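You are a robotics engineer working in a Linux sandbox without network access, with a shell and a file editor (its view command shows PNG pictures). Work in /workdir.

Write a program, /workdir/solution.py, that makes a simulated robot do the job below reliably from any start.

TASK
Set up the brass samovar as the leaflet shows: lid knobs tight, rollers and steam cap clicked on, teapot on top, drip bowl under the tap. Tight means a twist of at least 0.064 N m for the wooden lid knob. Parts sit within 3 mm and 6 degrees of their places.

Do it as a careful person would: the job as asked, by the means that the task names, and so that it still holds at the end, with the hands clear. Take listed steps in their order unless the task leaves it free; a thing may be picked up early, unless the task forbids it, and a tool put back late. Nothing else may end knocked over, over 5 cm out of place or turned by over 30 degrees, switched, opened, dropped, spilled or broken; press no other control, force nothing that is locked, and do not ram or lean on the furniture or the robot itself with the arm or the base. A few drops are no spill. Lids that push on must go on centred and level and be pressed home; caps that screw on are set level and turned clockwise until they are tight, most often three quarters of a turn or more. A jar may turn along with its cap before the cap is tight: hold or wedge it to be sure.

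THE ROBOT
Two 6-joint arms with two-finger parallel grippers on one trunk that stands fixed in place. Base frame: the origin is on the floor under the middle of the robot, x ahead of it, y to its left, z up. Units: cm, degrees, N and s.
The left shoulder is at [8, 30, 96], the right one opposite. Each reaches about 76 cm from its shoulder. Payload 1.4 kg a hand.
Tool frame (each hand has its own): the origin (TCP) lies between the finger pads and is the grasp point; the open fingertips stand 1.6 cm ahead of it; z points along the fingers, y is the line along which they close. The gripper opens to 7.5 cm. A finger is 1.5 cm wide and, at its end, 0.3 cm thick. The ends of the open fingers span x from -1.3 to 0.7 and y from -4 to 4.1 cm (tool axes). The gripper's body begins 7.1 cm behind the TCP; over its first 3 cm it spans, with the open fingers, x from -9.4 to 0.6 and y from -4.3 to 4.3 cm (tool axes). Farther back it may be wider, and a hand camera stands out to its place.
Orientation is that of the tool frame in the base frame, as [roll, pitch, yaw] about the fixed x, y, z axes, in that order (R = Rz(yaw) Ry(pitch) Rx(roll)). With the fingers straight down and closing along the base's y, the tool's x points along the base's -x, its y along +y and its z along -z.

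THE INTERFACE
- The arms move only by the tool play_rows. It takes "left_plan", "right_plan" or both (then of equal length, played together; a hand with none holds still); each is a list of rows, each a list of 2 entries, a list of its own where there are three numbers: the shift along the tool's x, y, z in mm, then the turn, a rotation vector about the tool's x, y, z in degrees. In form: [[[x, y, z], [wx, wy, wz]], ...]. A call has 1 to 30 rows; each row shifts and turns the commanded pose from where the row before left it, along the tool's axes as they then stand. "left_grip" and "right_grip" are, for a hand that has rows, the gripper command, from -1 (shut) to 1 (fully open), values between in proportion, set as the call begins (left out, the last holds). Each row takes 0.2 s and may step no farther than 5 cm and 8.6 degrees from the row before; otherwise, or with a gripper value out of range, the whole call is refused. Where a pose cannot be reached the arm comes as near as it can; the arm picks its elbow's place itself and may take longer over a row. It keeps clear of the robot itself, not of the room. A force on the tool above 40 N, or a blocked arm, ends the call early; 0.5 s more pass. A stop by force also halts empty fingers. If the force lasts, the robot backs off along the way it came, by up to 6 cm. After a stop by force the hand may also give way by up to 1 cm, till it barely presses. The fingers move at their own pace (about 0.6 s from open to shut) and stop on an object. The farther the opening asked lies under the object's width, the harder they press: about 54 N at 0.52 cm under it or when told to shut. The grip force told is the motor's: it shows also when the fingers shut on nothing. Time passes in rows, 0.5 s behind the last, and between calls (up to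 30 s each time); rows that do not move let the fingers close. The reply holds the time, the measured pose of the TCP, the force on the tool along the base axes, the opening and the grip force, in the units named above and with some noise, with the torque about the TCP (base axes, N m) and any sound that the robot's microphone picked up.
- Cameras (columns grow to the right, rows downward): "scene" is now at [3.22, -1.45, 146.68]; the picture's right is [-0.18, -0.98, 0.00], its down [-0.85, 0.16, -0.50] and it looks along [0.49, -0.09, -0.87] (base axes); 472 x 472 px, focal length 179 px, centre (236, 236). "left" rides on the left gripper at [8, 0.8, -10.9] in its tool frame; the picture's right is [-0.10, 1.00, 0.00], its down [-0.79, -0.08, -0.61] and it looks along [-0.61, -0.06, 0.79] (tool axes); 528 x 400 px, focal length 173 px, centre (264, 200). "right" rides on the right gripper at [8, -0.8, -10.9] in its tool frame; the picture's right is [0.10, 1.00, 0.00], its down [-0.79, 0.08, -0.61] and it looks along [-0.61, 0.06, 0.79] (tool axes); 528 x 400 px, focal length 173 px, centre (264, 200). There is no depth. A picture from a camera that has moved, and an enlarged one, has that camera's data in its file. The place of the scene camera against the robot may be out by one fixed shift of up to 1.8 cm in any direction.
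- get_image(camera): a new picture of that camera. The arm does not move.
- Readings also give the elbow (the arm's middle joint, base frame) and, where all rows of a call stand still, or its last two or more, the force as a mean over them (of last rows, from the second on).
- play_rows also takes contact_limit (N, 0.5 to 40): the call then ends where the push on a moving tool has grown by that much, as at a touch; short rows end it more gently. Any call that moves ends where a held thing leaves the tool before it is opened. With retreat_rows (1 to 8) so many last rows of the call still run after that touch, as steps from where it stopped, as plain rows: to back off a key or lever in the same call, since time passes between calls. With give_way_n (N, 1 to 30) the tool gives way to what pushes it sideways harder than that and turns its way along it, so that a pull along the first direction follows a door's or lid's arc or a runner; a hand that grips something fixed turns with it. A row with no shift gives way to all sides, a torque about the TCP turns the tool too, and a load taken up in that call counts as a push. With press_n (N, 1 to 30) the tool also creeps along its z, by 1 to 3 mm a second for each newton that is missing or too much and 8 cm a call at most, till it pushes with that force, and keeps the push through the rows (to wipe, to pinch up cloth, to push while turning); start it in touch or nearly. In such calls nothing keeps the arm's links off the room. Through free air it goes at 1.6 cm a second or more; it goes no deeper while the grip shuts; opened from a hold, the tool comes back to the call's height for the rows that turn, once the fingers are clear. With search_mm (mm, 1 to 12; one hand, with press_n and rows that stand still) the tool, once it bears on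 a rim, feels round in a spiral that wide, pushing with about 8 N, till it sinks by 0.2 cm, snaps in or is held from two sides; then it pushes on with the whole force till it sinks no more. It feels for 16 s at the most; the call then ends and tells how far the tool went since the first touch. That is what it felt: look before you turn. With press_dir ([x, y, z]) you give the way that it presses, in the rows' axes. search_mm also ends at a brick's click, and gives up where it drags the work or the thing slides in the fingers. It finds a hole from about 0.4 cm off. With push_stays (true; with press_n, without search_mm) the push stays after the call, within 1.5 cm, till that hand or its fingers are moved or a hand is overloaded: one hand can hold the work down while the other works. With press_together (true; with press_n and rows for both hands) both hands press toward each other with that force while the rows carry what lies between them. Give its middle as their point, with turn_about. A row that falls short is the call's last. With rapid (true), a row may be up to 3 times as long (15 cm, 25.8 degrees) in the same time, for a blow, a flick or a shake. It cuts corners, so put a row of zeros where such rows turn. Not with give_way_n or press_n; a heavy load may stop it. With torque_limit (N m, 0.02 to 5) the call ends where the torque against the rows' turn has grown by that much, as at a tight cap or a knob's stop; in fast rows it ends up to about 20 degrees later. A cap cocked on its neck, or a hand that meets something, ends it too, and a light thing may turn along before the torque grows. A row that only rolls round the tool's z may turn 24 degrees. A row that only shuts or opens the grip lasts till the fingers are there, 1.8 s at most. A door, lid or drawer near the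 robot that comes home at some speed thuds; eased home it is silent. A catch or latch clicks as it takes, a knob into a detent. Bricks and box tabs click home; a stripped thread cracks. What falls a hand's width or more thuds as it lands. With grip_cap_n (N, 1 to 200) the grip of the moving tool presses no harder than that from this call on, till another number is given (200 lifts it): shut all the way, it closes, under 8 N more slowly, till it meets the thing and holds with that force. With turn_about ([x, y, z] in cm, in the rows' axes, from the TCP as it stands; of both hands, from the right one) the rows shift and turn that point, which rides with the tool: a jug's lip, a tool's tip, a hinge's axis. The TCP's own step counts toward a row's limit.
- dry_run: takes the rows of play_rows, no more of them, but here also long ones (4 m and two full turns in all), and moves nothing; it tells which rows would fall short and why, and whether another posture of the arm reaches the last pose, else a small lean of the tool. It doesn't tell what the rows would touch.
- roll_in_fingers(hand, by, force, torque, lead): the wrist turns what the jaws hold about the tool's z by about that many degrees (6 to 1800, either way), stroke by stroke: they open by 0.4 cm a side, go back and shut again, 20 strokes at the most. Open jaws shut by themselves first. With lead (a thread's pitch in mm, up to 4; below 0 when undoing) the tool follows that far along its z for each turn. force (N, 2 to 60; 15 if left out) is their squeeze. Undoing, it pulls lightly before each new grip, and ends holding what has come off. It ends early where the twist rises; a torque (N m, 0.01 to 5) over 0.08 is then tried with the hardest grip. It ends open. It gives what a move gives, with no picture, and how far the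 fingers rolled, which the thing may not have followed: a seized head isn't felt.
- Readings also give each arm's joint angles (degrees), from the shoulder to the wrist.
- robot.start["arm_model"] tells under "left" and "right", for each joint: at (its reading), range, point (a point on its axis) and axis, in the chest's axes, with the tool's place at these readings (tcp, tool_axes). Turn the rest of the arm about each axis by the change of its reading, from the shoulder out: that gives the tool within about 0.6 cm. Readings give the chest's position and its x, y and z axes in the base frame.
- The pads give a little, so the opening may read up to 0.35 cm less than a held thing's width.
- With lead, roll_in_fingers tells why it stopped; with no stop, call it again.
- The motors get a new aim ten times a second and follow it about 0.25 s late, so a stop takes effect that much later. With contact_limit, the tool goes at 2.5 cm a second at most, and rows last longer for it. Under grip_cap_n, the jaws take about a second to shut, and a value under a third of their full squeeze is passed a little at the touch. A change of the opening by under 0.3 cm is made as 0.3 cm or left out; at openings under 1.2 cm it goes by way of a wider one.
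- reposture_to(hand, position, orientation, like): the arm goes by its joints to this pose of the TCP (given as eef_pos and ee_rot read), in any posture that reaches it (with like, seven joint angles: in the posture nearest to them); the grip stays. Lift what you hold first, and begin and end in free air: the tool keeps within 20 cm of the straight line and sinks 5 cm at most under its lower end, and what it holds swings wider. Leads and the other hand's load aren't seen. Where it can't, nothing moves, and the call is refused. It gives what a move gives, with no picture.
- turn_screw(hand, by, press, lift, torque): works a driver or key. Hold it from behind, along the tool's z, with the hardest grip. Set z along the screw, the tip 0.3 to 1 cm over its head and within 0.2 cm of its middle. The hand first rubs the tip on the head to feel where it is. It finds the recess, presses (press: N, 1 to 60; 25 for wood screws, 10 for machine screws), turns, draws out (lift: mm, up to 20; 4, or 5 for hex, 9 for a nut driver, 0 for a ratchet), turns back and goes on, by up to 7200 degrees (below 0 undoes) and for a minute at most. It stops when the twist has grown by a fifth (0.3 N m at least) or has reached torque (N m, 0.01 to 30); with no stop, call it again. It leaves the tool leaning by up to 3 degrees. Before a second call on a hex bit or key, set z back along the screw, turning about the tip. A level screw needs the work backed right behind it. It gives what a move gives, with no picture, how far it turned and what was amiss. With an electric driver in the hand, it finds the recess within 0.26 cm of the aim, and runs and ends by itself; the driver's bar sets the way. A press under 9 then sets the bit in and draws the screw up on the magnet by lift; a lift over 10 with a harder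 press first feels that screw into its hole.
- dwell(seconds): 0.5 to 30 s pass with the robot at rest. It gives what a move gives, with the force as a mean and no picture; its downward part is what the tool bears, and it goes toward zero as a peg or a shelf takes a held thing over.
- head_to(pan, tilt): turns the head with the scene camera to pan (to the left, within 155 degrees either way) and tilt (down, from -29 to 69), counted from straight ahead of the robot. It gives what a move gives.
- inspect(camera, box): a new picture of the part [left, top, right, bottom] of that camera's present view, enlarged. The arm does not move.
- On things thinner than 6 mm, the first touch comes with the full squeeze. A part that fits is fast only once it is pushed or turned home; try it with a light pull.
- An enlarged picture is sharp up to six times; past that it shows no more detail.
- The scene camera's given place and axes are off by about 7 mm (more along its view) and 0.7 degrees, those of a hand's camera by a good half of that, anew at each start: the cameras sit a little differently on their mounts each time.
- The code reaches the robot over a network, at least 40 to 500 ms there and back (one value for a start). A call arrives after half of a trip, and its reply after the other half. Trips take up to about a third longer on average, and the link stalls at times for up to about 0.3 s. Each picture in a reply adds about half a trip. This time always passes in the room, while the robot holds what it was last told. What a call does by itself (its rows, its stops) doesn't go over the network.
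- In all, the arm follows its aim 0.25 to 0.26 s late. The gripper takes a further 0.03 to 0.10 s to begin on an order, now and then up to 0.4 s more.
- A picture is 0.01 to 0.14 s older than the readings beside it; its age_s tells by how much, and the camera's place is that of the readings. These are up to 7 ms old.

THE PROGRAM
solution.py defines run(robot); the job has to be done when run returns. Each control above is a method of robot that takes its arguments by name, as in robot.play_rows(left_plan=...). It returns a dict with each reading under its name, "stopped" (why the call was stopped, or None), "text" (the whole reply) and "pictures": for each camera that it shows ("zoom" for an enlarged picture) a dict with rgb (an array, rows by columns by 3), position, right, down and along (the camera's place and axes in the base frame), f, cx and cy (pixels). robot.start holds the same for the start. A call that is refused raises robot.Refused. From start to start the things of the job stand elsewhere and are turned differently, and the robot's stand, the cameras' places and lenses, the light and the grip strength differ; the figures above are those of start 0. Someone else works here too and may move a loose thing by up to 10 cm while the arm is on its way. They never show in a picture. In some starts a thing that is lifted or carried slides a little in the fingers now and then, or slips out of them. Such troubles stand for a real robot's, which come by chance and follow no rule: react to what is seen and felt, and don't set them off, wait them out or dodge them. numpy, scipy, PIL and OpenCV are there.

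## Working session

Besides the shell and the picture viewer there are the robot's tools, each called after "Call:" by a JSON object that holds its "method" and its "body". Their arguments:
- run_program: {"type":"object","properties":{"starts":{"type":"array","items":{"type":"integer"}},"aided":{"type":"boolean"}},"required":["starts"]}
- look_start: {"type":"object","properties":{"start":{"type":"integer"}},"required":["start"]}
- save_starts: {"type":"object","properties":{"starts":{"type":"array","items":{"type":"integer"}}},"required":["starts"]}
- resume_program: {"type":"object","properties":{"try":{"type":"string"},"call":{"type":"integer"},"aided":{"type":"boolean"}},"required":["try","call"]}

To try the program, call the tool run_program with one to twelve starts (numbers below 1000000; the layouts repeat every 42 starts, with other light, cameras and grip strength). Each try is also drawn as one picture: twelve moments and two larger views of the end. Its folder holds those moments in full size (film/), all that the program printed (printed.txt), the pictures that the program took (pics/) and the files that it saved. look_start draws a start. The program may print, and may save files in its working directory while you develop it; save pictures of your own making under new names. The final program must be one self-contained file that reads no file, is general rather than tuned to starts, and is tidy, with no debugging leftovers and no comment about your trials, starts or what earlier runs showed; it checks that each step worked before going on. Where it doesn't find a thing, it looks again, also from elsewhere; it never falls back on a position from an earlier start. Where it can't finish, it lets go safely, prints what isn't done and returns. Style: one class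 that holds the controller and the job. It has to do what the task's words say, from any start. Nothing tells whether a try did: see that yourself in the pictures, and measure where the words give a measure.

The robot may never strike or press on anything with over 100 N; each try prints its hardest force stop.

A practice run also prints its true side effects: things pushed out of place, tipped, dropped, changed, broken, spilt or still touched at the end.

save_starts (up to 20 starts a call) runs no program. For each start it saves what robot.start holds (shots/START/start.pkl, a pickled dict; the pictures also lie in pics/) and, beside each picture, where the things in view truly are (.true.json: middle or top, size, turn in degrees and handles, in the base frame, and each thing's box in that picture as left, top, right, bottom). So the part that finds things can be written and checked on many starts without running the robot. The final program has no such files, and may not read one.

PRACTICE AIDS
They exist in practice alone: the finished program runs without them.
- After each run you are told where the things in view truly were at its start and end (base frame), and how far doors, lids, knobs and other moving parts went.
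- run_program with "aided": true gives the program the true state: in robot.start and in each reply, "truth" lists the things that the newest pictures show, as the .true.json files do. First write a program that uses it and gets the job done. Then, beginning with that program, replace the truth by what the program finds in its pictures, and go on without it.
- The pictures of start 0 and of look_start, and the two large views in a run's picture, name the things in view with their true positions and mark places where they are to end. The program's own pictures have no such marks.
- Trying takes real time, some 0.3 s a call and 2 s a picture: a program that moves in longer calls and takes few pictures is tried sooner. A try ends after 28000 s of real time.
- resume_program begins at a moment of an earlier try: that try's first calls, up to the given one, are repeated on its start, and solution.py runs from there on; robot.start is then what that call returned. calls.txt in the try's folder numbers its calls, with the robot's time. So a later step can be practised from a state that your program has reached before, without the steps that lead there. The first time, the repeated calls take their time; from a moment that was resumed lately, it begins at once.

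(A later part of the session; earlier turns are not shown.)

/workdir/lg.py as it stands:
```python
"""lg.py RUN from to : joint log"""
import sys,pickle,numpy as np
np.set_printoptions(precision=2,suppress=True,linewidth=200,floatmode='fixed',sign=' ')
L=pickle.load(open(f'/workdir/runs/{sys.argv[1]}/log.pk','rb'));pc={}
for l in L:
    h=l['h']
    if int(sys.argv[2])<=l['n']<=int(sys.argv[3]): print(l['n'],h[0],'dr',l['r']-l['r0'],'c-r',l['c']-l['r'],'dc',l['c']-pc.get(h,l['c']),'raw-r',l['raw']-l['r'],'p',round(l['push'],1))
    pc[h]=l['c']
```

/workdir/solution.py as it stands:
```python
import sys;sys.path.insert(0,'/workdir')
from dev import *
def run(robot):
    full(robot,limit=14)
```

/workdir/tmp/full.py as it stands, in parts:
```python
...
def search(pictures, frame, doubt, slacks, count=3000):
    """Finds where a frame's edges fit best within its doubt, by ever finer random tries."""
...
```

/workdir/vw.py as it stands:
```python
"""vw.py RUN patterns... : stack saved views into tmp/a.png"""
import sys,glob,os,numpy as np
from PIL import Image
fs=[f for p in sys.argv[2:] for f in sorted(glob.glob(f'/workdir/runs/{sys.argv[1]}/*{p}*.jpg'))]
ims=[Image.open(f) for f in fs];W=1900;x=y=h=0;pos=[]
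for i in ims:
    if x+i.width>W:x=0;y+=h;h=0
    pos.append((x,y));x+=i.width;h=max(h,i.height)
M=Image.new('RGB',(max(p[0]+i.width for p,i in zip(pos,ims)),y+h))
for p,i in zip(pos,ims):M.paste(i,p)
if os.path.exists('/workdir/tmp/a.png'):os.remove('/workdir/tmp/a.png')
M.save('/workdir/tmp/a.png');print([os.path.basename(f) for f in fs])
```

```bash
cd /workdir; python3 vw.py 042_start60 0530_ 0564_ 0573_; awk '$1>=500&&$1<=530' runs/042_start60/screw.txt | cut -c1-150; python3 lg.py 042_start60 512 530 | cut -c1-170
```

```text
['v0530_trouble.jpg', 'v0564_sits.jpg', 'v0573_trouble.jpg']
500 w2.00 [0.37 0.01 2.26] az  -9 Mz 0.13 T1125 true [ 0.38  4.53 18.9 ] y64 t0 [53.3  -2.84]
501 w2.02 [ 0.55 -0.22  2.2 ] az -24 Mz 0.2 T1125 true [ 0.68  4.53 18.9 ] y53 t0 [53.3  -3.14]
502 w2.07 [ 0.67 -0.07  2.08] az -39 Mz 0.14 T1125 true [ 0.98  4.52 19.  ] y49 t0 [53.3  -3.14]
503 w2.07 [0.64 0.02 2.09] az -43 Mz 0.13 T1125 true [ 0.98  4.52 18.9 ] y49 t0 [53.3  -3.14]
504 w2.05 [0.46 0.07 2.01] az -49 Mz 0.05 T1125 true [ 0.88  4.53 18.9 ] y50 t0 [53.3  -3.14]
505 w2.00 [0.58 0.23 2.05] az -63 Mz 0.13 T1125 true [ 0.98  4.42 18.9 ] y49 t0 [53.3  -3.14]
506 w2.00 [0.7  0.27 2.01] az -68 Mz 0.16 T1125 true [ 1.08  4.42 18.9 ] y48 t0 [53.3  -3.14]
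507 w2.00 [0.21 0.28 2.12] az -68 Mz 0.01 T1200 true [ 1.08  4.42 18.9 ] y48 t0 [53.3  -3.14]
508 w3.10 [0.23 0.27 2.14] az -68 Mz -0.02 T1200 true [ 1.08  4.42 18.9 ] y48 t0 [53.3  -3.14]
512 w3.08 [ 0.31 -0.31  2.44] az   5 Mz -0.09 T1200 true [ 1.08  4.42 18.9 ] y48 t0 [53.3  -3.14]
513 w3.10 [ 0.34 -0.16  2.55] az   5 Mz 0.03 T1200 true [ 1.08  4.42 18.9 ] y48 t0 [53.3  -3.14]
514 w3.10 [ 0.25 -0.28  2.48] az   4 Mz 0.03 T1200 true [ 1.08  4.42 18.9 ] y48 t0 [53.3  -3.14]
515 w3.10 [-0.18  0.3   1.9 ] az   6 Mz 0.05 T1200 true [ 1.08  4.42 18.9 ] y48 t0 [53.3  -3.14]
516 w2.05 [-0.21  0.08  2.02] az   5 Mz 0.01 T1200 true [ 1.08  4.52 18.9 ] y48 t0 [53.3  -3.14]
517 w2.07 [ 0.64 -0.22  2.04] az -10 Mz 0.17 T1200 true [ 1.97  4.21 18.9 ] y37 t0 [53.3  -3.14]
518 w2.07 [ 0.7  -0.15  2.07] az -15 Mz 0.19 T1200 true [ 1.97  4.11 18.9 ] y36 t0 [53.3  -3.14]
519 w2.07 [ 0.62 -0.08  2.03] az -19 Mz 0.16 T1200 true [ 1.97  4.11 18.9 ] y36 t0 [53.3  -3.14]
520 w2.07 [ 0.56 -0.04  2.02] az -25 Mz 0.1 T1200 true [ 1.97  4.11 18.9 ] y36 t0 [53.3  -3.14]
521 w2.05 [ 0.44 -0.06  2.  ] az -29 Mz 0.06 T1200 true [ 1.97  4.11 18.9 ] y36 t0 [53.3  -3.14]
522 w2.00 [0.43 0.04 1.92] az -34 Mz 0.08 T1200 true [ 1.97  4.11 18.9 ] y36 t0 [53.3  -3.14]
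523 w2.00 [0.45 0.06 1.9 ] az -39 Mz 0.13 T1200 true [ 2.07  4.11 18.9 ] y35 t0 [53.3  -3.14]
524 w2.00 [0.57 0.02 1.9 ] az -43 Mz 0.21 T1200 true [ 2.17  3.9  18.9 ] y33 t0 [53.3  -3.14]
525 w2.02 [0.67 0.02 1.91] az -49 Mz 0.15 T1200 true [ 2.27  3.9  18.9 ] y31 t0 [53.3  -3.14]
526 w2.05 [0.7  0.04 1.9 ] az -53 Mz 0.15 T1200 true [ 2.37  3.9  18.9 ] y31 t0 [53.3  -3.14]
527 w2.05 [0.73 0.13 1.9 ] az -58 Mz 0.12 T1200 true [ 2.37  3.9  18.9 ] y30 t0 [53.3  -3.14]
512 l dr [13.56  1.99 -3.80  0.61 58.59 68.59] c-r [ 0.04  0.54  2.09 -1.04 -0.17  0.23] dc [13.60  2.65 -1.71 -0.77 58.59 68.83] raw-r [ 0.03 -0.00  0.00 -0.00  0.01  0.
513 l dr [-0.19 -0.79  1.31 -1.10 -0.15  0.01] c-r [-0.16 -1.35  1.73 -0.41 -0.67 -0.01] dc [-0.38 -2.67  0.95 -0.47 -0.66 -0.23] raw-r [ 0.02 -0.01 -0.01 -0.00 -0.04 -0.
514 l dr [ 0.15 -0.12  0.40 -0.38 -0.04 -0.18] c-r [ 0.14 -1.25  2.06 -0.06 -0.63 -0.19] dc [ 0.45 -0.02  0.73 -0.03  0.00 -0.36] raw-r [-0.03  0.01 -0.01 -0.02  0.00 -0.
515 l dr [-0.21 -0.07  0.69  1.15  0.09  0.36] c-r [-0.10 -1.18  1.58 -0.12 -0.28  0.13] dc [-0.45 -0.00  0.21  1.09  0.44  0.68] raw-r [-0.03 -0.02  0.01  0.03  0.01  0.
516 l dr [ 0.14  0.11 -0.46  0.26 -0.18  0.11] c-r [-0.15 -0.24  1.32 -0.50 -0.01 -0.11] dc [ 0.09  1.05 -0.72 -0.12  0.09 -0.13] raw-r [ 0.03 -0.03 -0.04 -0.03 -0.01  0.
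517 l dr [ -2.47  -4.76  10.22 -13.57 -10.40 -14.20] c-r [-0.22 -1.39  1.26  1.79 -1.42 -1.11] dc [ -2.53  -5.91  10.16 -11.28 -11.81 -15.21] raw-r [-0.00  0.03  0.05  0.
518 l dr [-1.03 -0.75  1.25 -1.46 -4.18 -4.69] c-r [-0.11 -1.65  1.92  1.16 -1.26 -0.93] dc [-0.92 -1.02  1.91 -2.09 -4.02 -4.50] raw-r [ 0.02 -0.01 -0.01  0.00 -0.02 -0.
519 l dr [-0.96 -0.91  1.70 -1.59 -4.21 -4.51] c-r [-0.11 -1.45  1.56  1.27 -1.18 -0.81] dc [-0.96 -0.71  1.34 -1.49 -4.13 -4.39] raw-r [-0.02  0.00 -0.01 -0.00 -0.01  0.
520 l dr [-1.01 -0.51  0.89 -0.80 -4.41 -4.49] c-r [-0.08 -1.39  1.51  1.14 -0.97 -0.63] dc [-0.98 -0.44  0.84 -0.93 -4.20 -4.31] raw-r [-0.00  0.01 -0.00 -0.00  0.00 -0.
521 l dr [-0.82 -0.30  0.49 -0.30 -3.91 -4.07] c-r [-0.26 -1.27  1.37  1.06 -1.32 -0.82] dc [-1.00 -0.18  0.35 -0.39 -4.25 -4.26] raw-r [ 0.01  0.00  0.01  0.00  0.01 -0.
522 l dr [-1.10  0.28 -0.53  0.78 -4.39 -4.45] c-r [-0.16  0.72  0.53  1.67 -1.19 -0.63] dc [-1.00  2.27 -1.37  1.39 -4.26 -4.26] raw-r [ 0.01  0.03  0.04  0.02 -0.01  0.
523 l dr [-0.96  0.24 -0.35  0.34 -4.02 -4.09] c-r [-0.20  0.82  0.25  2.00 -1.40 -0.83] dc [-0.99  0.35 -0.62  0.68 -4.23 -4.29] raw-r [-0.03 -0.02 -0.02 -0.02  0.01  0.
524 l dr [-0.93  0.60 -0.92  0.68 -3.97 -4.09] c-r [-0.23  0.84  0.06  2.55 -1.60 -1.09] dc [-0.97  0.62 -1.12  1.23 -4.17 -4.36] raw-r [-0.00 -0.02  0.00  0.00 -0.02 -0.
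525 l dr [-1.07  1.09 -2.00  1.99 -4.44 -4.50] c-r [-0.10  0.66  0.43  2.37 -1.25 -1.05] dc [-0.93  0.90 -1.64  1.80 -4.08 -4.46] raw-r [-0.03 -0.00  0.01  0.02  0.02 -0.
526 l dr [-0.84  1.00 -1.81  1.99 -3.78 -4.79] c-r [-0.15  0.85  0.04  2.78 -1.43 -0.87] dc [-0.89  1.20 -2.19  2.40 -3.96 -4.61] raw-r [ 0.00  0.00  0.01  0.03  0.00 -0.
527 l dr [-0.90  1.60 -3.11  3.50 -3.80 -5.01] c-r [-0.08  0.78  0.36  2.32 -1.43 -0.66] dc [-0.83  1.52 -2.80  3.05 -3.80 -4.79] raw-r [ 0.00  0.00  0.02  0.03 -0.00 -0.
529 l dr [-1.41  1.70 -4.37  5.33 -4.18 -5.31] c-r [ 0.04  0.01 -0.00 -0.01  0.00  0.01] dc [-1.29  0.93 -4.73  3.00 -2.75 -4.64] raw-r [ 0.01  0.00 -0.01 -0.00 -0.02  0.
```

View /workdir/tmp/a.png

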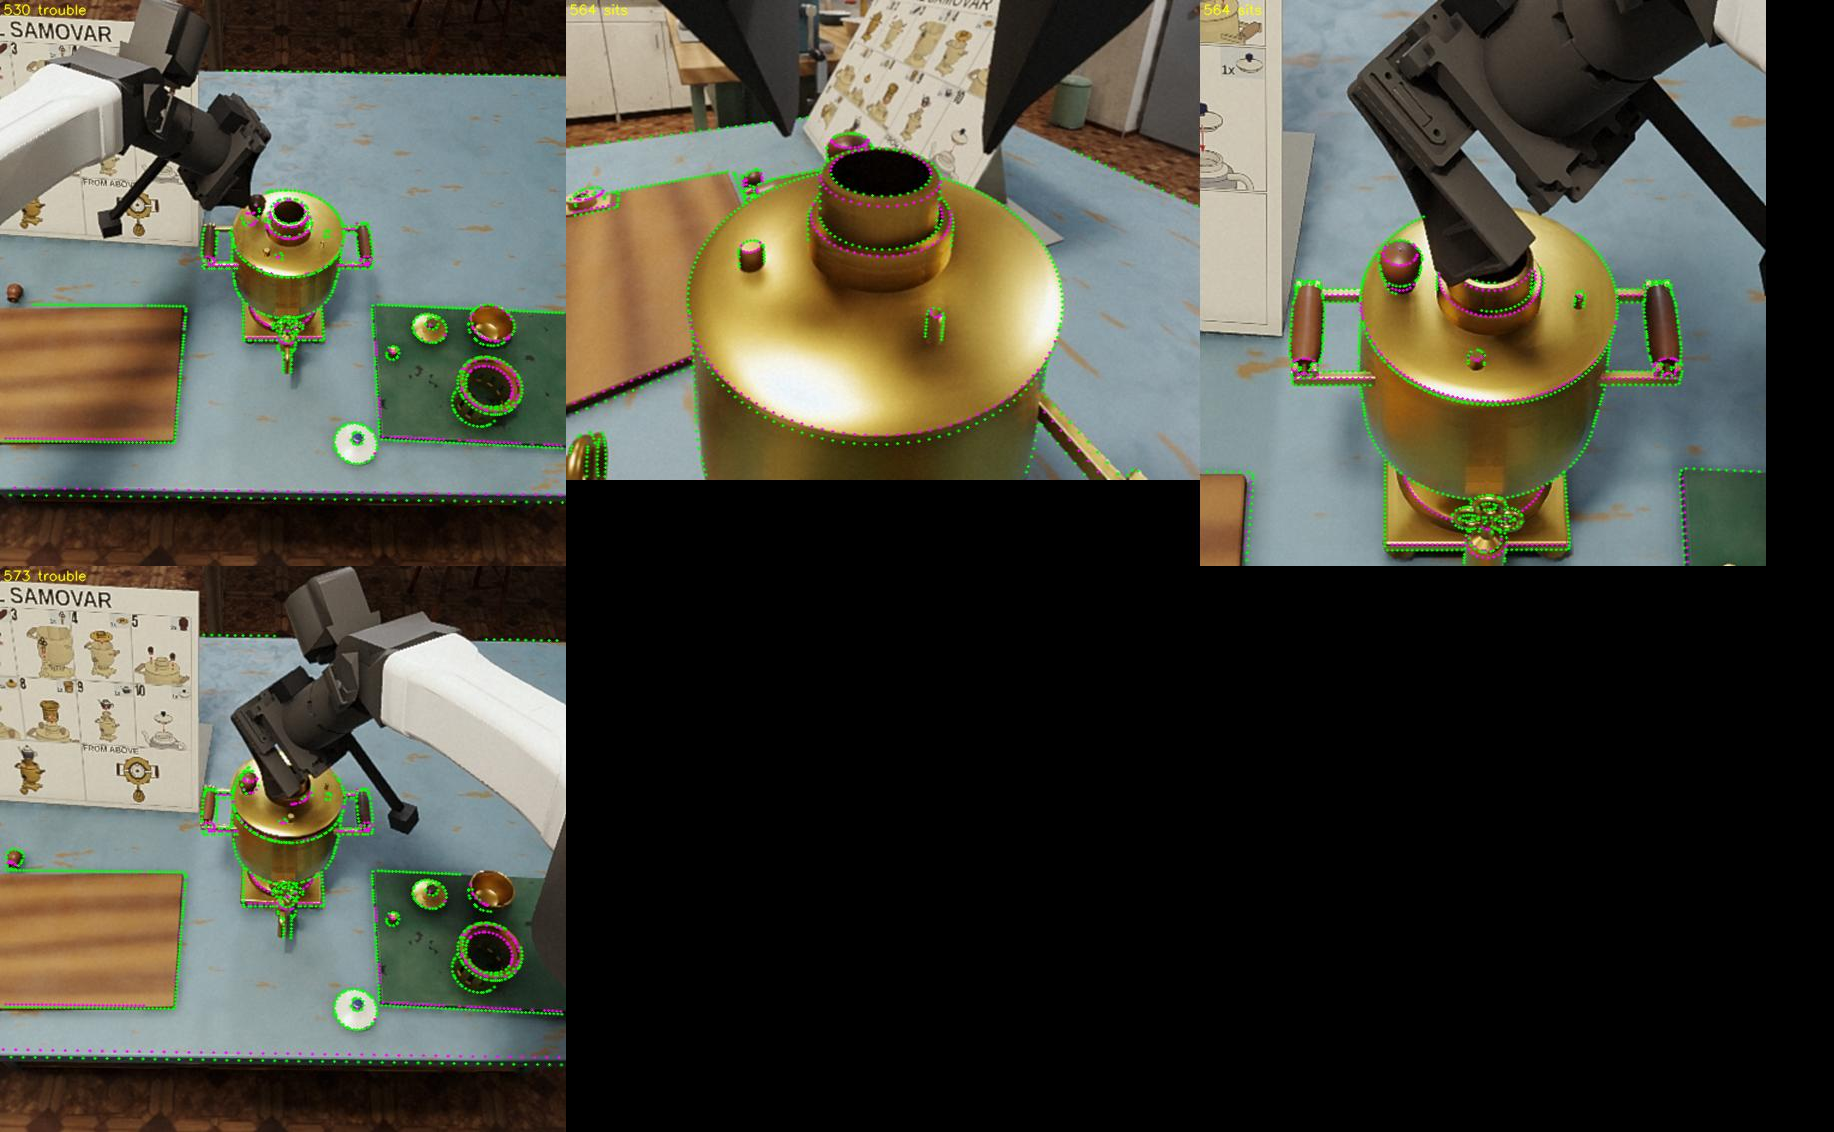

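```bash
cd /workdir; for f in $(grep -l "passed its limit\|has fallen" runs/03[4-9]*/log.txt runs/04*/log.txt); do echo "== $f"; grep -B3 -A4 "passed its limit\|has fallen" $f | grep "lid turn\|Trouble\|stroke\|pick\|present\|bed" | cut -c1-130; done
```

```text
== runs/036_start0/log.txt
  1562 lid turn -20.3 true [ 0.1   0.04 17.8 ] y-109 t0 err [-0. -0. -0.]
  1564 lid turn -20.4 true [ 0.1   0.04 17.8 ] y-109 t0 err [-0. -0. -0.]
Trouble: the right arm was stopped: stopped in row 1 (right hand): the force on the tool passed its limit at 109 N (the readings a
Trouble: the samovar is not where it was.
Trouble: the samovar is not where it was.
Trouble: the samovar is not where it was.
Trouble: the samovar is not where it was.
== runs/040_start6/log.txt
  348 bed True [ 0.02 -0.01  0.28] tilt 0.7
Trouble 431: the left arm was stopped: stopped in row 13 (left hand): the force on the tool passed its limit at 53 N (the readings
  442 lid turn 11.3 true [ 0.1 -0.1 17.8] y-79 t0 err [-0.   0.1  0. ]
  457 lid turn 11.1 true [-0.1  0.  17.8] y-79 t0 err [0.  0.1 0. ]
  467 stroke 75 turned 1125 drag 0.42
== runs/041_start18/log.txt
  513 lid turn 6.9 true [-0.1  0.  17.8] y-83 t0 err [0. 0. 0.]
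  524 lid turn 6.8 true [ 0.  -0.1 17.8] y-83 t0 err [-0.1  0.   0.1]
Trouble 529: stopped in row 5 (left hand): the force on the tool passed its limit at 40 N (the readings are from after the stop); 
  545 lid turn 21.0 true [ 0.    0.02 17.8 ] y-71 t0 err [0. 0. 0.]
== runs/042_start10/log.txt
  373 lid turn -5.8 true [-0.1   0.06 17.8 ] y-97 t0 err [0. 0. 0.]
Trouble 392: something has fallen.
  407 lid turn -31.7 true [ 0.04  0.08 17.8 ] y-115 t0 err [-0.  0. -0.]
== runs/042_start53/log.txt
  1535 lid turn -10.6 true [-0.09 -0.03 17.8 ] y-97 t0 err [ 0. -0.  0.]
Trouble 1547: stopped in row 2 (right hand): the force on the tool passed its limit at 40 N (the readings are from after the stop)
  1564 lid turn -7.8 true [-0.09  0.03 17.8 ] y-95 t0 err [-0.  -0.1  0. ]
== runs/042_start60/log.txt
  562 lid turn -9.9 true [ 0.1  -0.06 17.8 ] y-99 t0 err [-0. -0. -0.]
Trouble 572: stopped in row 10 (right hand): the force on the tool passed its limit at 74 N (the readings are from after the stop)
```

```bash
cd /workdir; cat > strokes.py <<'E'
import glob,re,sys
for f in sorted(glob.glob('runs/04[0-2]_*/log.txt')):
    last=None;out=[];pend=None
    for l in open(f):
        m=re.search(r'lid turn (-?[\d.]+)',l)
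        if m:
            a=float(m[1])
            if pend: out.append(f'{pend[0]}:{pend[1]:.2f}/{last-a:.0f}');pend=None
            last=a
        if 'turned home ring' in l: last=0
        m=re.search(r'stroke (\d+) turned (\d+) drag (-?[\d.]+)',l)
        if m and int(m[2])>1000: pend=(int(m[2]),float(m[3]))
        if 'fast True' in l: out.append('|')
    print(f[5:-8],' '.join(out))
E
python3 strokes.py; grep -n "def twirl" -A14 dev.py
```

```text
040_start1 1125:0.97/16 |
040_start11 1125:0.63/6 1200:0.34/20 1260:0.34/12 1335:0.81/19 |
040_start15 1125:0.37/5 1200:0.77/15 | 1125:0.24/0 1195:0.95/21 |
040_start16 | 1125:0.46/9 1200:0.94/12 |
040_start19 1125:0.55/5 1200:0.84/11 | 1200:0.14/9 1275:-0.02/10 1350:0.27/11 1425:0.50/14 1500:0.56/18 1525:1.02/15 |
040_start3 1125:0.07/3 1200:0.80/15 | 1170:0.95/16 |
040_start6 1195:1.02/24 | 1125:0.64/14 |
040_start7 1105:1.03/17 | 1125:0.26/3 1275:0.74/18 |
97:    def twirl(s,arm,knob,tools,firm):
98-        step,drag=super().twirl(arm,knob,tools,firm);firm and print(f'  {s.robot.n} stroke {5*step} turned {knob.turned} drag {drag:.2f}');return step,drag
99-    def tighten(s,knob):
100-        s.sc=knob;s.drags=[]
101-        try: super().tighten(knob)
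102-        finally:
103-            s.sc=None;print(f'  {s.robot.n} tighten turned {knob.turned} fast {knob.fast}');open('screw.txt','a').write('\n'.join(s.drags)+'\n')
104-    sc=None
105-    def drive(s,arm,*a,**k):
106-        r=super().drive(arm,*a,**k)
107-        if s.sc and s.sc.seat:
108-            d=apply(arm.hand.T,Z*TURNING.depth)-s.goal(s.sc.seat)[:3,3]
109-            s.drags.append(f"{s.robot.n} w{arm.width:.2f} {d} az{heading(arm.hand.T[:3,2]):4.0f} Mz {s.reply[arm.name+'_torque'][2]} T{s.sc.turned} "+s.tr(s.sc)[:32]+str(getattr(s,'S',np.eye(4))[:2,3]))
110-        return r
111-    def do_step(s,seat):Traceback (most recent call last):
  File "/workdir/strokes.py", line 8, in <module>
    if pend: out.append(f'{pend[0]}:{pend[1]:.2f}/{last-a:.0f}');pend=None
                                                   ~~~~^~
TypeError: unsupported operand type(s) for -: 'NoneType' and 'float'
```

```bash
cd /workdir; sed -i 's/last=None;out/last=0;out/' strokes.py; python3 strokes.py | tail -18; grep -B12 -A3 "passed its limit" runs/036_start0/log.txt | cut -c1-170; grep -B6 -A3 "passed its limit" runs/040_start6/log.txt | cut -c1-170; awk '$1>=420&&$1<=431' runs/040_start6/screw.txt | cut -c1-130;  awk '$1>=522&&$1<=529' runs/041_start18/screw.txt | cut -c1-130; for f in runs/04[0-2]*/log.txt; do awk '/present left knob/{k=1} /turned home ring lid/{printf "%s%s ", (k?"K":"-"), $NF} END{print ""}' $f; done
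```

```text
041_start0 1125:0.43/6 1155:1.08/14 | 1125:0.38/6 1200:0.28/11 1225:1.01/12 |
041_start1 1125:1.15/10 | 1125:0.21/9 1160:1.05/16 |
041_start11 | 1125:0.63/16 1080:-0.09/-2 1140:0.21/9 1200:0.30/15 1260:0.49/15 1320:0.29/15 1380:0.58/15 1440:0.57/18 1500:0.30/14 1520:0.95/12 |
041_start18 1125:0.47/12 1155:1.13/15 | 1125:0.16/6 1200:0.56/22 1275:0.75/15 |
041_start2 1125:0.52/17 1200:0.42/15 1225:1.08/17 | 1125:0.41/3 1155:1.06/18 |
041_start3 1125:0.71/12 | 1125:0.50/6 1200:0.35/16 1275:0.81/20 |
041_start4 1125:-0.21/4 1200:0.79/18 | 1125:0.03/3 1200:0.70/14 |
041_start5 1125:1.05/17 | 1200:0.38/12 1220:1.20/10 |
042_start10 1065:0.63/11 | 1125:0.17/10 1200:0.38/15 1225:1.09/16 |
042_start12 1120:1.06/14 | 1125:0.29/12 1190:0.97/19 |
042_start13 1200:0.81/18 | 1200:0.61/13 |
042_start14 1125:0.79/10 | 1125:0.15/7 1200:0.72/20 |
042_start17 
042_start43 1145:0.99/19 | 1125:0.09/6 1150:1.07/8 |
042_start53 1200:0.43/16 1275:0.39/12 1350:0.34/9 1425:0.14/2 1500:0.54/15 1575:0.22/12 1650:0.42/14 1725:0.46/12 1800:0.59/14 1875:0.46/16 1950:0.42/14 2025:0.57/14 2100:0.35/13 2175:0.39/11 2250:0.62/17 | 1080:0.04/-1 1140:0.17/-6 1200:0.22/8 1260:0.71/12 |
042_start60 1200:0.51/22 1275:0.90/18 | 1125:0.00/7 1160:1.42/23 |
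042_start8 1120:1.03/17 | 1125:0.01/-6 1230:0.98/15 |
042_start9 
Trouble: the right knob is not tight yet.
  1482 recovered; loose: teapot(46,-55,t1) crown(43,-33,t0) lid(38,-22,t19) cap(50,-25,t2) bowl(54,-39,t4) cap(54,-31,t1)
  1484 lid turn -24.4 true [-0.   -0.16 17.8 ] y-113 t0 err [ 0.   0.1 -0.1]
  1486 lid turn -24.5 true [-0.   -0.16 17.8 ] y-113 t0 err [ 0.   0.  -0.1]
  1500 lid turn -2.3 true [ 0.1  -0.06 17.8 ] y-91 t0 err [-0.  0.  0.]
  1514 lid turn -0.2 true [ 0.1  -0.06 17.8 ] y-89 t0 err [-0.   0.   0.1]
  1539 screw turned 1350 drag 0.61 true [-1.38 -4.34 18.9 ] y85 t0 err [ 1.4 -0.3  0. ]
  1542 lid turn -20.1 true [ 0.1   0.04 17.8 ] y-109 t0 err [-0.  0.  0.]
Trouble: the right knob is not tight yet.
  1560 recovered; loose: teapot(46,-55,t1) crown(43,-33,t0) lid(38,-22,t19) cap(50,-25,t2) bowl(54,-39,t4) cap(54,-31,t1)
  1562 lid turn -20.3 true [ 0.1   0.04 17.8 ] y-109 t0 err [-0. -0. -0.]
  1564 lid turn -20.4 true [ 0.1   0.04 17.8 ] y-109 t0 err [-0. -0. -0.]
Trouble: the right arm was stopped: stopped in row 1 (right hand): the force on the tool passed its limit at 109 N (the readings are from after the stop); the commanded p
Trouble: the samovar is not where it was.
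Trouble: the samovar is not where it was.
Trouble: the samovar is not where it was.
  303 pick lid knob left tilt 37 grip 2.15 1.1 at [58. 36. 75.] t 1
  312 hold 0.71 w2.01 [-0.12 -0.01  0.21] [-0.   7.6  0. ]
  320 present left knob left tilt 44 in hand [-0.1  -0.01  0.16]
  348 bed True [ 0.02 -0.01  0.28] tilt 0.7
  355 sits lid knob True [0.59, 0.55, 0.63] [-0.02 -0.01  0.25] tilt 0.6 turn 0.0 true [ 0.   4.7 19.1] y126 t0 err [0.  0.  0.1]
  431 tighten turned 900 fast False
Trouble 431: the left arm was stopped: stopped in row 13 (left hand): the force on the tool passed its limit at 53 N (the readings are from after the stop); the commanded
  440 samovar moved [ 0.37 -0.27 -0.24] err [ 1.64 -0.21 -1.06]
  442 lid turn 11.3 true [ 0.1 -0.1 17.8] y-79 t0 err [-0.   0.1  0. ]
  457 lid turn 11.1 true [-0.1  0.  17.8] y-79 t0 err [0.  0.1 0. ]
420 w2.05 [ 0.29 -0.1   1.76] az   0 Mz -0.03 T750 true [-0.2  4.5 19. ] y143 t0 er[51.4 -8. ]
421 w2.05 [-0.04 -0.4   1.66] az -75 Mz 0.03 T750 true [-0.3  4.6 19. ] y70 t0 err[51.4 -8. ]
422 w3.13 [-0.05 -0.62  1.85] az -75 Mz -0.05 T825 true [-0.3  4.6 19. ] y69 t0 err[51.4 -8. ]
423 w3.13 [ 0.05 -0.11  1.63] az   1 Mz -0.02 T825 true [-0.2  4.6 19. ] y69 t0 err[51.4 -8. ]
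424 w2.05 [ 0.18 -0.15  1.82] az   1 Mz -0.02 T825 true [-0.2  4.5 19. ] y69 t0 err[51.4 -8. ]
425 w2.01 [-0.03 -0.36  1.63] az -75 Mz 0.06 T825 true [-0.3  4.5 19. ] y-2 t0 err[51.4 -8. ]
426 w3.13 [-0.1  -0.62  1.77] az -76 Mz -0.05 T900 true [-0.3  4.5 19. ] y-2 t0 err[51.4 -8. ]
525 w3.12 [ 0.06 -0.28  2.07] az   4 Mz -0.05 T1050 true [-0.5  4.4 18.9] y96 t0 err[53.2 -2.8]
526 w2.09 [ 0.08 -0.01  1.8 ] az   5 Mz 0.02 T1050 true [-0.5  4.4 18.9] y95 t0 err[53.2 -2.8]
527 w2.09 [0.13 0.12 1.82] az  -9 Mz 0.08 T1050 true [-0.5  4.4 18.9] y81 t0 err[53.2 -2.8]
K-8.1 K-22.3 K-3.4 
-27.3 K-26.3 K-19.5 
K-28.8 K-34.5 K-9.5 K-4.8 
K4.9 K-21.3 
K-22.5 K-18.9 K-24.6 K-32.5 K-7.5 
K-26.9 K-6.5 K-16.1 K-3.7 
K-13.4 K-28.7 
K-23.4 K-5.9 
K-18.8 K-18.4 K14.9 K-23.7 
K-10.3 K-17.9 K-4.9 K-24.1 K-5.1 
K-10.5 K5.4 K3.7 K-3.3 K-23.0 K-30.6 K4.9 K5.2 K3.1 K-30.8 K-4.6 K-11.2 K-4.6 K-5.0 K-18.6 K-26.3 
K21.1 K-27.9 K-18.9 K-27.5 K-15.1 
K18.0 K-20.1 K-5.3 K-32.9 K-8.9 K-4.7 K-29.1 K-6.2 K-17.7 K-4.9 
K-11.8 K6.1 K-19.2 K-6.8 K-36.0 K-13.0 K-6.7 
K-19.1 K-17.8 K-20.2 K-13.5 K3.2 
K-7.0 K19.9 K-22.1 K-4.5 
K-31.7 K-10.4 K-10.9 K-3.5 K8.6 K-20.4 K-10.5 K-31.3 K-3.7 
K-6.4 K-21.5 K-31.4 
K-10.7 K-18.7 K-12.8 
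K23.1 K9.7 K-10.3 K-23.4 K-33.8 K-5.3 K-7.5 

K-18.7 K19.5 K-21.9 K-20.8 K-3.4 K-8.3 
-28.4 -3.9 K-27.8 K-26.4 K-26.2 K-26.1 K-21.8 K-31.3 K-3.6 K-31.8 K-3.9 K-22.2 K-27.5 K-17.1 K-29.4 K-7.8 
K-36.3 K4.1 K-17.7 K-10.6 K-18.2 K-38.0 
K-17.5 K-9.6 
```

```bash
cd /workdir; w(){ awk -v a=$2 -v b=$3 '{n=($1=="CK"||$1=="Trouble")?$2+0:$1+0} n>=a&&n<=b' runs/$1/log.txt | cut -c1-170; }; w 042_start53 1985 2300 | grep -v "^CK"; echo; w 042_start43 1195 1232; w 042_start60 1450 1486; w 042_start14 1085 1131;  w 042_start8 915 954
```

```text
  2000 watch [0.78, 0.0] [-5.39 -0.01  1.37] d 0.07 tilt 3.0 3 err [-0.  -0.1 -0.2]
  2001 present drip bowl right tilt 39 in hand [-0.11 -0.    0.13]
  2004 watch [0.69, 0.0] [-0.25  0.1   0.78] d 0.19 tilt 2.0 2 err [-0.  -0.  -0.1]
  2010 watch [0.71, 0.0] [0.28 0.39 0.98] d 0.09 tilt 2.4 3 err [-0.1  0.  -0. ]
  2014 watch [0.7, 0.0] [0.34 0.39 1.13] d 0.07 tilt 3.4 3 err [-0.   0.  -0.1]
  2021 watch [0.68, 0.0] [0.07 0.06 0.17] d 0.1 tilt 2.0 5 err [-0.1  0.  -0. ]
  2021 bed True [0.07 0.06 0.17] tilt 2.0
  2027 sits drip bowl True [0.68, 0.49] [ 0.27 -0.06  0.01] tilt 1.4 turn 0.0 true [-12.61  -0.02   1.5 ] y64 t0 err [-0.  -0.1  0. ]
  2032 centred drip bowl False [ 0.23 -0.1   0.  ] turn 0.0 true [-12.61  -0.02   1.5 ] y64 t0 err [-0.1 -0.1  0. ]
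Trouble 2032: the drip bowl does not sit right.
  2042 sits tap key True [0.47, 0.54] [-0.01  0.02  0.05] tilt 0.5 turn 1.3 true [-9.81  0.04 10.6 ] y-85 t0 err [ 0.  -0.   0.1]
  2048 sits ring lid True [0.46, 0.54] [0.05 0.   0.04] tilt 0.6 turn -3.4 true [ 0.11  0.02 17.8 ] y-90 t0 err [-0.1 -0.   0.1]
  2052 sits teapot True [0.0, 0.53] [ 0.19  0.17 -0.01] tilt 2.0 turn 1.5 true [ 0.11  0.02 26.5 ] y-86 t0 err [0.  0.2 0. ]
  2056 centred teapot True [ 0.17  0.02 -0.08] turn 0.4 true [ 0.11  0.02 26.5 ] y-86 t0 err [ 0.1  0.1 -0. ]
Trouble 2057: no hand finds a place to look from.
Trouble 2062: no hand finds a place to look from.
  2072 sits teapot lid True [0.59, 0.65] [ 0.23 -0.07 -0.02] tilt 1.8 turn 0.0 true [ 0.21  0.01 30.5 ] y37 t0 err [ 0.1 -0.1  0. ]
  2077 pick drip bowl right tilt 30 grip 5.8 1.1 at [50. -3. 76.] t 0
  2100 watch [0.84, 0.49] [-4.98 -0.4   1.98] d 0.28 tilt 2.5 1 err [ 0.  -0.1 -0. ]
  2101 present drip bowl right tilt 30 in hand [ 0.24  0.05 -0.47]
  2117 watch [0.22, 0.66] [-0.33  0.37 -0.06] d 0.47 tilt 10.0 2 err [-0.1  0.1 -0.2]
  2117 bed False [-0.33  0.37 -0.06] tilt 10.0
  2120 watch [0.43, 0.68] [ 0.36 -0.33  0.8 ] d 0.62 tilt 9.9 1 err [-0.1 -0.  -0. ]
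  2140 watch [0.16, 0.64] [-0.27  0.25 -0.1 ] d 0.52 tilt 9.2 1 err [-0.2  0.  -0.2]
  2140 bed False [-0.27  0.25 -0.1 ] tilt 9.2
  2170 watch [0.37, 0.6] [ 0.25 -0.33 -0.32] d 0.27 tilt 2.5 5 err [-0.1 -0.1 -0.5]
  2170 bed False [ 0.25 -0.33 -0.32] tilt 2.5
  2173 watch [0.29, 0.7] [-0.19  0.07  0.79] d 0.38 tilt 3.7 3 err [-0.1 -0.  -0.1]
  2177 watch [0.25, 0.68] [0.35 0.25 0.69] d 0.09 tilt 4.4 5 err [-0.2  0.1 -0.2]
  2181 watch [0.39, 0.67] [ 0.6  -0.13  0.87] d 0.4 tilt 7.8 9 err [-0.1 -0.  -0. ]
  2189 bed False [ 0.25 -0.06  0.2 ] tilt 5.3
  2192 watch [0.45, 0.69] [-0.2   0.26  0.32] d 0.28 tilt 1.8 3 err [ 0.  -0.  -0.1]
  2209 watch [0.44, 0.61] [ 0.6  -0.41 -0.05] d 0.63 tilt 14.3 5 err [ 0.1 -0.2 -0.2]
  2209 bed False [ 0.6  -0.41 -0.05] tilt 14.3
Trouble 2209: the drip bowl has slid in the fingers.
  2221 hold 0.71 w5.53 [ 0.15 -0.03 -0.32] [ 0.3 -5.5 -0.1]
  2226 watch [0.83, 0.49] [-5.55  0.15  1.83] d 0.37 tilt 12.7 0 err [-0.1 -0.1 -0.1]
  2227 present drip bowl right tilt 34 in hand [ 0.23  0.05 -0.46]
  2230 watch [0.53, 0.7] [0.06 0.04 0.41] d 0.26 tilt 3.0 3 err [-0.  -0.1  0. ]
  2238 bed True [0.11 0.09 0.04] tilt 2.9
  2245 sits drip bowl True [0.5, 0.78, 0.0] [0.07 0.1  0.05] tilt 1.3 turn 0.0 true [-12.8    0.19   1.5 ] y66 t0 err [-0.  -0.1  0. ]
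  2253 centred drip bowl True [0.04 0.15 0.  ] turn 0.0 true [-12.8    0.19   1.5 ] y66 t0 err [-0.1 -0.   0. ]
  2260 sits tap key True [0.51, 0.54] [0.01 0.03 0.02] tilt 0.7 turn 1.4 true [-9.81  0.04 10.6 ] y-85 t0 err [ 0.  -0.   0.1]
  2266 sits ring lid True [0.45, 0.64] [ 0.09 -0.02  0.04] tilt 0.6 turn -3.4 true [ 0.11  0.02 17.8 ] y-90 t0 err [-0.  -0.   0.1]
  2270 sits teapot True [0.1, 0.52] [ 0.32 -0.07 -0.16] tilt 0.9 turn -0.3 true [ 0.11  0.02 26.5 ] y-86 t0 err [ 0.2  0.1 -0.1]
  2274 centred teapot True [ 0.14  0.05 -0.07] turn 0.2 true [ 0.11  0.02 26.5 ] y-86 t0 err [ 0.1  0.2 -0. ]
Trouble 2275: no hand finds a place to look from.
Trouble 2280: no hand finds a place to look from.
  2290 sits teapot lid True [0.61, 0.57] [ 0.18 -0.08  0.05] tilt 2.0 turn 0.0 true [ 0.21  0.01 30.5 ] y37 t0 err [ 0.1 -0.1  0.1]

  1208 watch [0.69, 0.0] [-5.16 -0.03  1.69] d 0.05 tilt 0.6 3 err [ 0.1 -0.2 -0.4]
  1209 present drip bowl right tilt 35 in hand [-0.14  0.05  0.22]
  1212 watch [0.7, 0.0] [-0.04  0.14  0.73] d 0.22 tilt 0.8 4 err [ 0.1 -0.1 -0.2]
  1216 watch [0.73, 0.0] [0.3  0.33 0.74] d 0.02 tilt 1.9 4 err [ 0.1 -0.1 -0.2]
  1219 watch [0.72, 0.0] [-0.04 -0.   -0.07] d 0.05 tilt 0.4 4 err [ 0.1 -0.1 -0.2]
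  1219 bed True [-0.04 -0.   -0.07] tilt 0.4
  1225 sits drip bowl True [0.76, 0.0] [-0.15  0.13 -0.01] tilt 0.3 turn 0.0 true [-13.1    0.21   1.5 ] y-146 t0 err [ 0.1 -0.1 -0. ]
  1230 centred drip bowl False [-0.21  0.16 -0.  ] turn 0.0 true [-13.1    0.21   1.5 ] y-146 t0 err [-0. -0. -0.]
Trouble 1230: the drip bowl does not sit right.
  1457 present drip bowl right tilt 23 in hand [ 0.06  0.01 -0.07]
  1460 watch [0.64, 0.0] [-0.33  0.21  0.33] d 0.22 tilt 0.4 2 err [ 0.1  0.1 -0.1]
  1467 watch [0.62, 0.0] [0.25 0.27 0.6 ] d 0.13 tilt 0.9 2 err [-0.   0.  -0.2]
  1470 watch [0.64, 0.0] [ 0.01  0.   -0.09] d 0.03 tilt 0.8 3 err [ 0.1  0.1 -0.2]
  1470 bed True [ 0.01  0.   -0.09] tilt 0.8
  1476 sits drip bowl True [0.72, 0.0] [-0.04 -0.15 -0.06] tilt 0.8 turn 0.0 true [-12.83  -0.19   1.5 ] y53 t0 err [-0.1  0.  -0.1]
  1484 centred drip bowl False [-0.05 -0.24 -0.  ] turn 0.0 true [-12.83  -0.19   1.5 ] y53 t0 err [-0.1 -0.1 -0. ]
Trouble 1484: the drip bowl does not sit right.
  1099 present teapot right tilt 41 in hand [0.13 0.01 0.26]
  1116 bed True [-0.08 -0.08  0.23] tilt 1.0
  1123 sits teapot True [0.53, 0.55, 0.51] [-0.1  -0.13  0.02] tilt 0.3 turn -2.1 true [-0.08 -0.16 26.5 ] y-105 t0 err [ 0.   0.2 -0. ]
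  1130 centred teapot False [-0.11 -0.16  0.02] turn -1.6 true [-0.08 -0.16 26.5 ] y-105 t0 err [-0.   0.1 -0. ]
Trouble 1130: the teapot does not sit right.
  917 watch [0.46, 0.35] [-0.55 -0.15  1.1 ] d 0.3 tilt 0.8 1 err [ 0.1  0.2 -0.1]
  917 present teapot right tilt 55 in hand [0.15 0.02 0.05]
  939 bed True [-0.08  0.11  0.12] tilt 1.0
  946 sits teapot True [0.57, 0.6, 0.46] [-0.08  0.07  0.05] tilt 0.8 turn -0.0 true [-0.1  -0.06 26.5 ] y-89 t0 err [ 0.1  0.2 -0. ]
  953 centred teapot False [-0.27  0.06  0.05] turn -0.4 true [-0.1  -0.06 26.5 ] y-89 t0 err [-0.1  0.3 -0. ]
Trouble 953: the teapot does not sit right.
```

```bash
cd /workdir; cat src/a_geom.py | sed -n 1,140p; grep -n "class Part" -A45 src/*.py | cut -d- -f3- | head -70; grep -h "examine failed" runs/03[6-9]*/log.txt runs/04*/log.txt | awk '{$1="";print}' | sort | uniq -c | sort -rn | head -30
```

```text
"""Sets up a brass samovar as its leaflet shows, with two arms and three cameras.

Every part has a shape model whose edges are fitted to the pictures. That gives the true pose of
the parts and of the hands, which the arms' own readings miss by millimetres and degrees.
Units are cm, degrees and N; poses are 4x4 matrices in the base frame unless told otherwise.
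"""
import itertools
from collections import Counter
from functools import cached_property

import cv2
import numpy as np
from scipy.spatial import ConvexHull, cKDTree
from scipy.spatial.transform import Rotation

X, Y, Z = np.eye(3)
inv, norm = np.linalg.inv, np.linalg.norm
RANDOM = np.random.default_rng(1)


# ---------------------------------------------------------------- geometry

def unit(v):
    v = np.asarray(v, float)
    return v / (norm(v, axis=-1, keepdims=True) + 1e-12)


def turn(vector):
    """Rotation matrix of a rotation vector in degrees."""
    return cv2.Rodrigues(np.radians(np.asarray(vector, float)))[0]


def rotvec(R):
    return np.degrees(Rotation.from_matrix(R[:3, :3]).as_rotvec())


def pose(position=(0, 0, 0), R=None):
    T = np.eye(4)
    T[:3, 3] = position
    if R is not None:
        T[:3, :3] = R
    return T


def upright(position, yaw=0):
    return pose(position, turn(Z * yaw))


def shifted(T, shift):
    return pose(shift) @ T


def turned(T, vector, pivot):
    R = turn(vector)
    return pose(pivot + R @ (T[:3, 3] - pivot), R @ T[:3, :3])


def apply(T, points):
    return np.asarray(points, float) @ T[:3, :3].T + T[:3, 3]


def heading(v):
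    return np.degrees(np.arctan2(v[1], v[0]))


def wrap(angle, period=360):
    return (angle + period / 2) % period - period / 2


def angle_between(a, b):
    return np.degrees(np.arctan2(norm(np.cross(a, b)), np.dot(a, b)))


def swing(a, b):
    """The smallest rotation vector that takes direction a to b."""
    return unit(np.cross(a, b)) * angle_between(a, b)


def across(axis):
    """Two unit vectors square to the axis and to each other."""
    a = unit(np.cross(axis, X if abs(axis[0]) < 0.8 else Y))
    return a, np.cross(axis, a)


def twist(T):
    return np.r_[T[:3, 3], rotvec(T)]


def untwist(v):
    """The pose, or poses, of a shift and a rotation vector."""
    v = np.asarray(v, float)
    T = np.tile(np.eye(4), v.shape[:-1] + (1, 1))
    T[..., :3, 3] = v[..., :3]
    T[..., :3, :3] = Rotation.from_rotvec(np.radians(v[..., 3:])).as_matrix()
    return T


def adjoint(T):
    """Takes a small twist in the axes of T to the parent's axes."""
    R, A = T[:3, :3], np.zeros((6, 6))
    A[:3, :3] = A[3:, 3:] = R
    A[:3, 3:] = np.radians(np.cross(T[:3, 3], R.T).T)
    return A


def spins(angles):
    return untwist(np.outer(angles, np.r_[0, 0, 0, Z]))


def box_distance(points, low, high):
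    beyond = np.maximum(np.subtract(low, points), np.subtract(points, high))
    return norm(np.maximum(beyond, 0), axis=-1) + np.minimum(beyond.max(-1), 0)


def first(items):
    return items[0]


def camera_pose(picture):
    U, _, V = np.linalg.svd(np.c_[picture['right'], picture['down'], picture['along']])
    return pose(picture['position'], U @ V)
src/d_fit.py:26:class Part(Frame):
    """A part of the job: loose, held (a hand is its parent) or set on a seat (its carrier is).

    setbacks are, for each arm and hold, a cost that grows with each try, so that others get their turn.
    """

    def __init__(self, kind, T):
        super().__init__(T, kind.shape)
        self.kind, self.seat, self.turned, self.setbacks = kind, None, 0, np.zeros((2, len(kind.tools)))
        self.examined = self.checked = self.stalled = self.fast = False

    def attach(self, parent):
        self.T, self.parent = self.world if parent is None else inv(parent.world) @ self.world, parent

    def set(self, seat, carrier):
        self.attach(carrier)
        self.seat, self.turned, self.checked, self.fast = seat, 0, False, seat.fixing != 'screw'

    def unset(self):
        self.attach(None)
        self.seat, self.examined = None, False


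def hidden_by(things, eye, points):
    hidden = np.zeros(len(points), bool)
    for thing in things if len(points) else []:
        local = inv(thing.world)
        hidden |= thing.shape.hides(apply(local, eye), apply(local, points))
    return hidden


class Picture:
    """One picture, the frame of its camera, and the things whose edges or bulk show in it."""

    def __init__(self, data, camera, things=(), screens=()):
        self.rgb, self.f = data['rgb'], data['f']
        self.centre = np.array([data['cx'], data['cy']]) - 0.5
        self.size = np.array(self.rgb.shape[1::-1])
        self.camera, self.things, self.screens = camera, list(things), list(screens)
        self.cast = data.get('cast', np.zeros(2))
        self.smooth, self.maps = cv2.GaussianBlur(self.rgb.astype(np.float32), (0, 0), 0.9), {}
        # Edges are taken from the root of the brightness, so that those of dark things count too.
        lifted = cv2.GaussianBlur(24 * np.sqrt(self.rgb + np.float32(10)), (0, 0), 1.1)
        gx, gy = (cv2.Sobel(lifted, cv2.CV_32F, *d, scale=1 / 8) for d in ((1, 0), (0, 1)))
        self.tensor = np.dstack([(gx * gx).sum(2), (gx * gy).sum(2), (gy * gy).sum(2)])
        self.grain = 2 + 2 * np.sqrt(np.median((self.tensor[..., 0] + self.tensor[..., 2])[::4, ::4]))
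     15  examine failed at [ 75. -68.8 75.1]
      6  examine failed at [ 57.6 -8.2 104.5]
      1  examine failed at [75.4 -9.2 75.1]
      1  examine failed at [65.6 -6.1 93. ]
      1  examine failed at [65. -6.1 92.7]
      1  examine failed at [62.9 35.8 76. ]
      1  examine failed at [57. 1.1 86.8]
      1  examine failed at [52.6 33.9 75.2]
      1  examine failed at [40.3 0.1 94.2]
      1  examine failed at [39.9 33.7 76.1]
      1  examine failed at [29.3 39.1 74.8]
      1  examine failed at [ 76. -10.8 75.2]
      1  examine failed at [ 62. -68.8 74.6]
      1  examine failed at [ 54. -17.1 91.8]
      1  examine failed at [ 52.8 -68.8 74.7]
      1  examine failed at [ 51.4 -68.8 74.6]
      1  examine failed at [ 51.2 -68.2 75.2]
      1  examine failed at [ 49.4 -35.3 74.8]
      1  examine failed at [ 42.9 -68.8 74.5]
      1  examine failed at [ 41.8 -68.6 74.8]
      1  examine failed at [ 40.8 -68.9 74.9]
      1  examine failed at [ 40.4 -68.6 74.7]
      1  examine failed at [ 39.3 -26.4 78. ]
```

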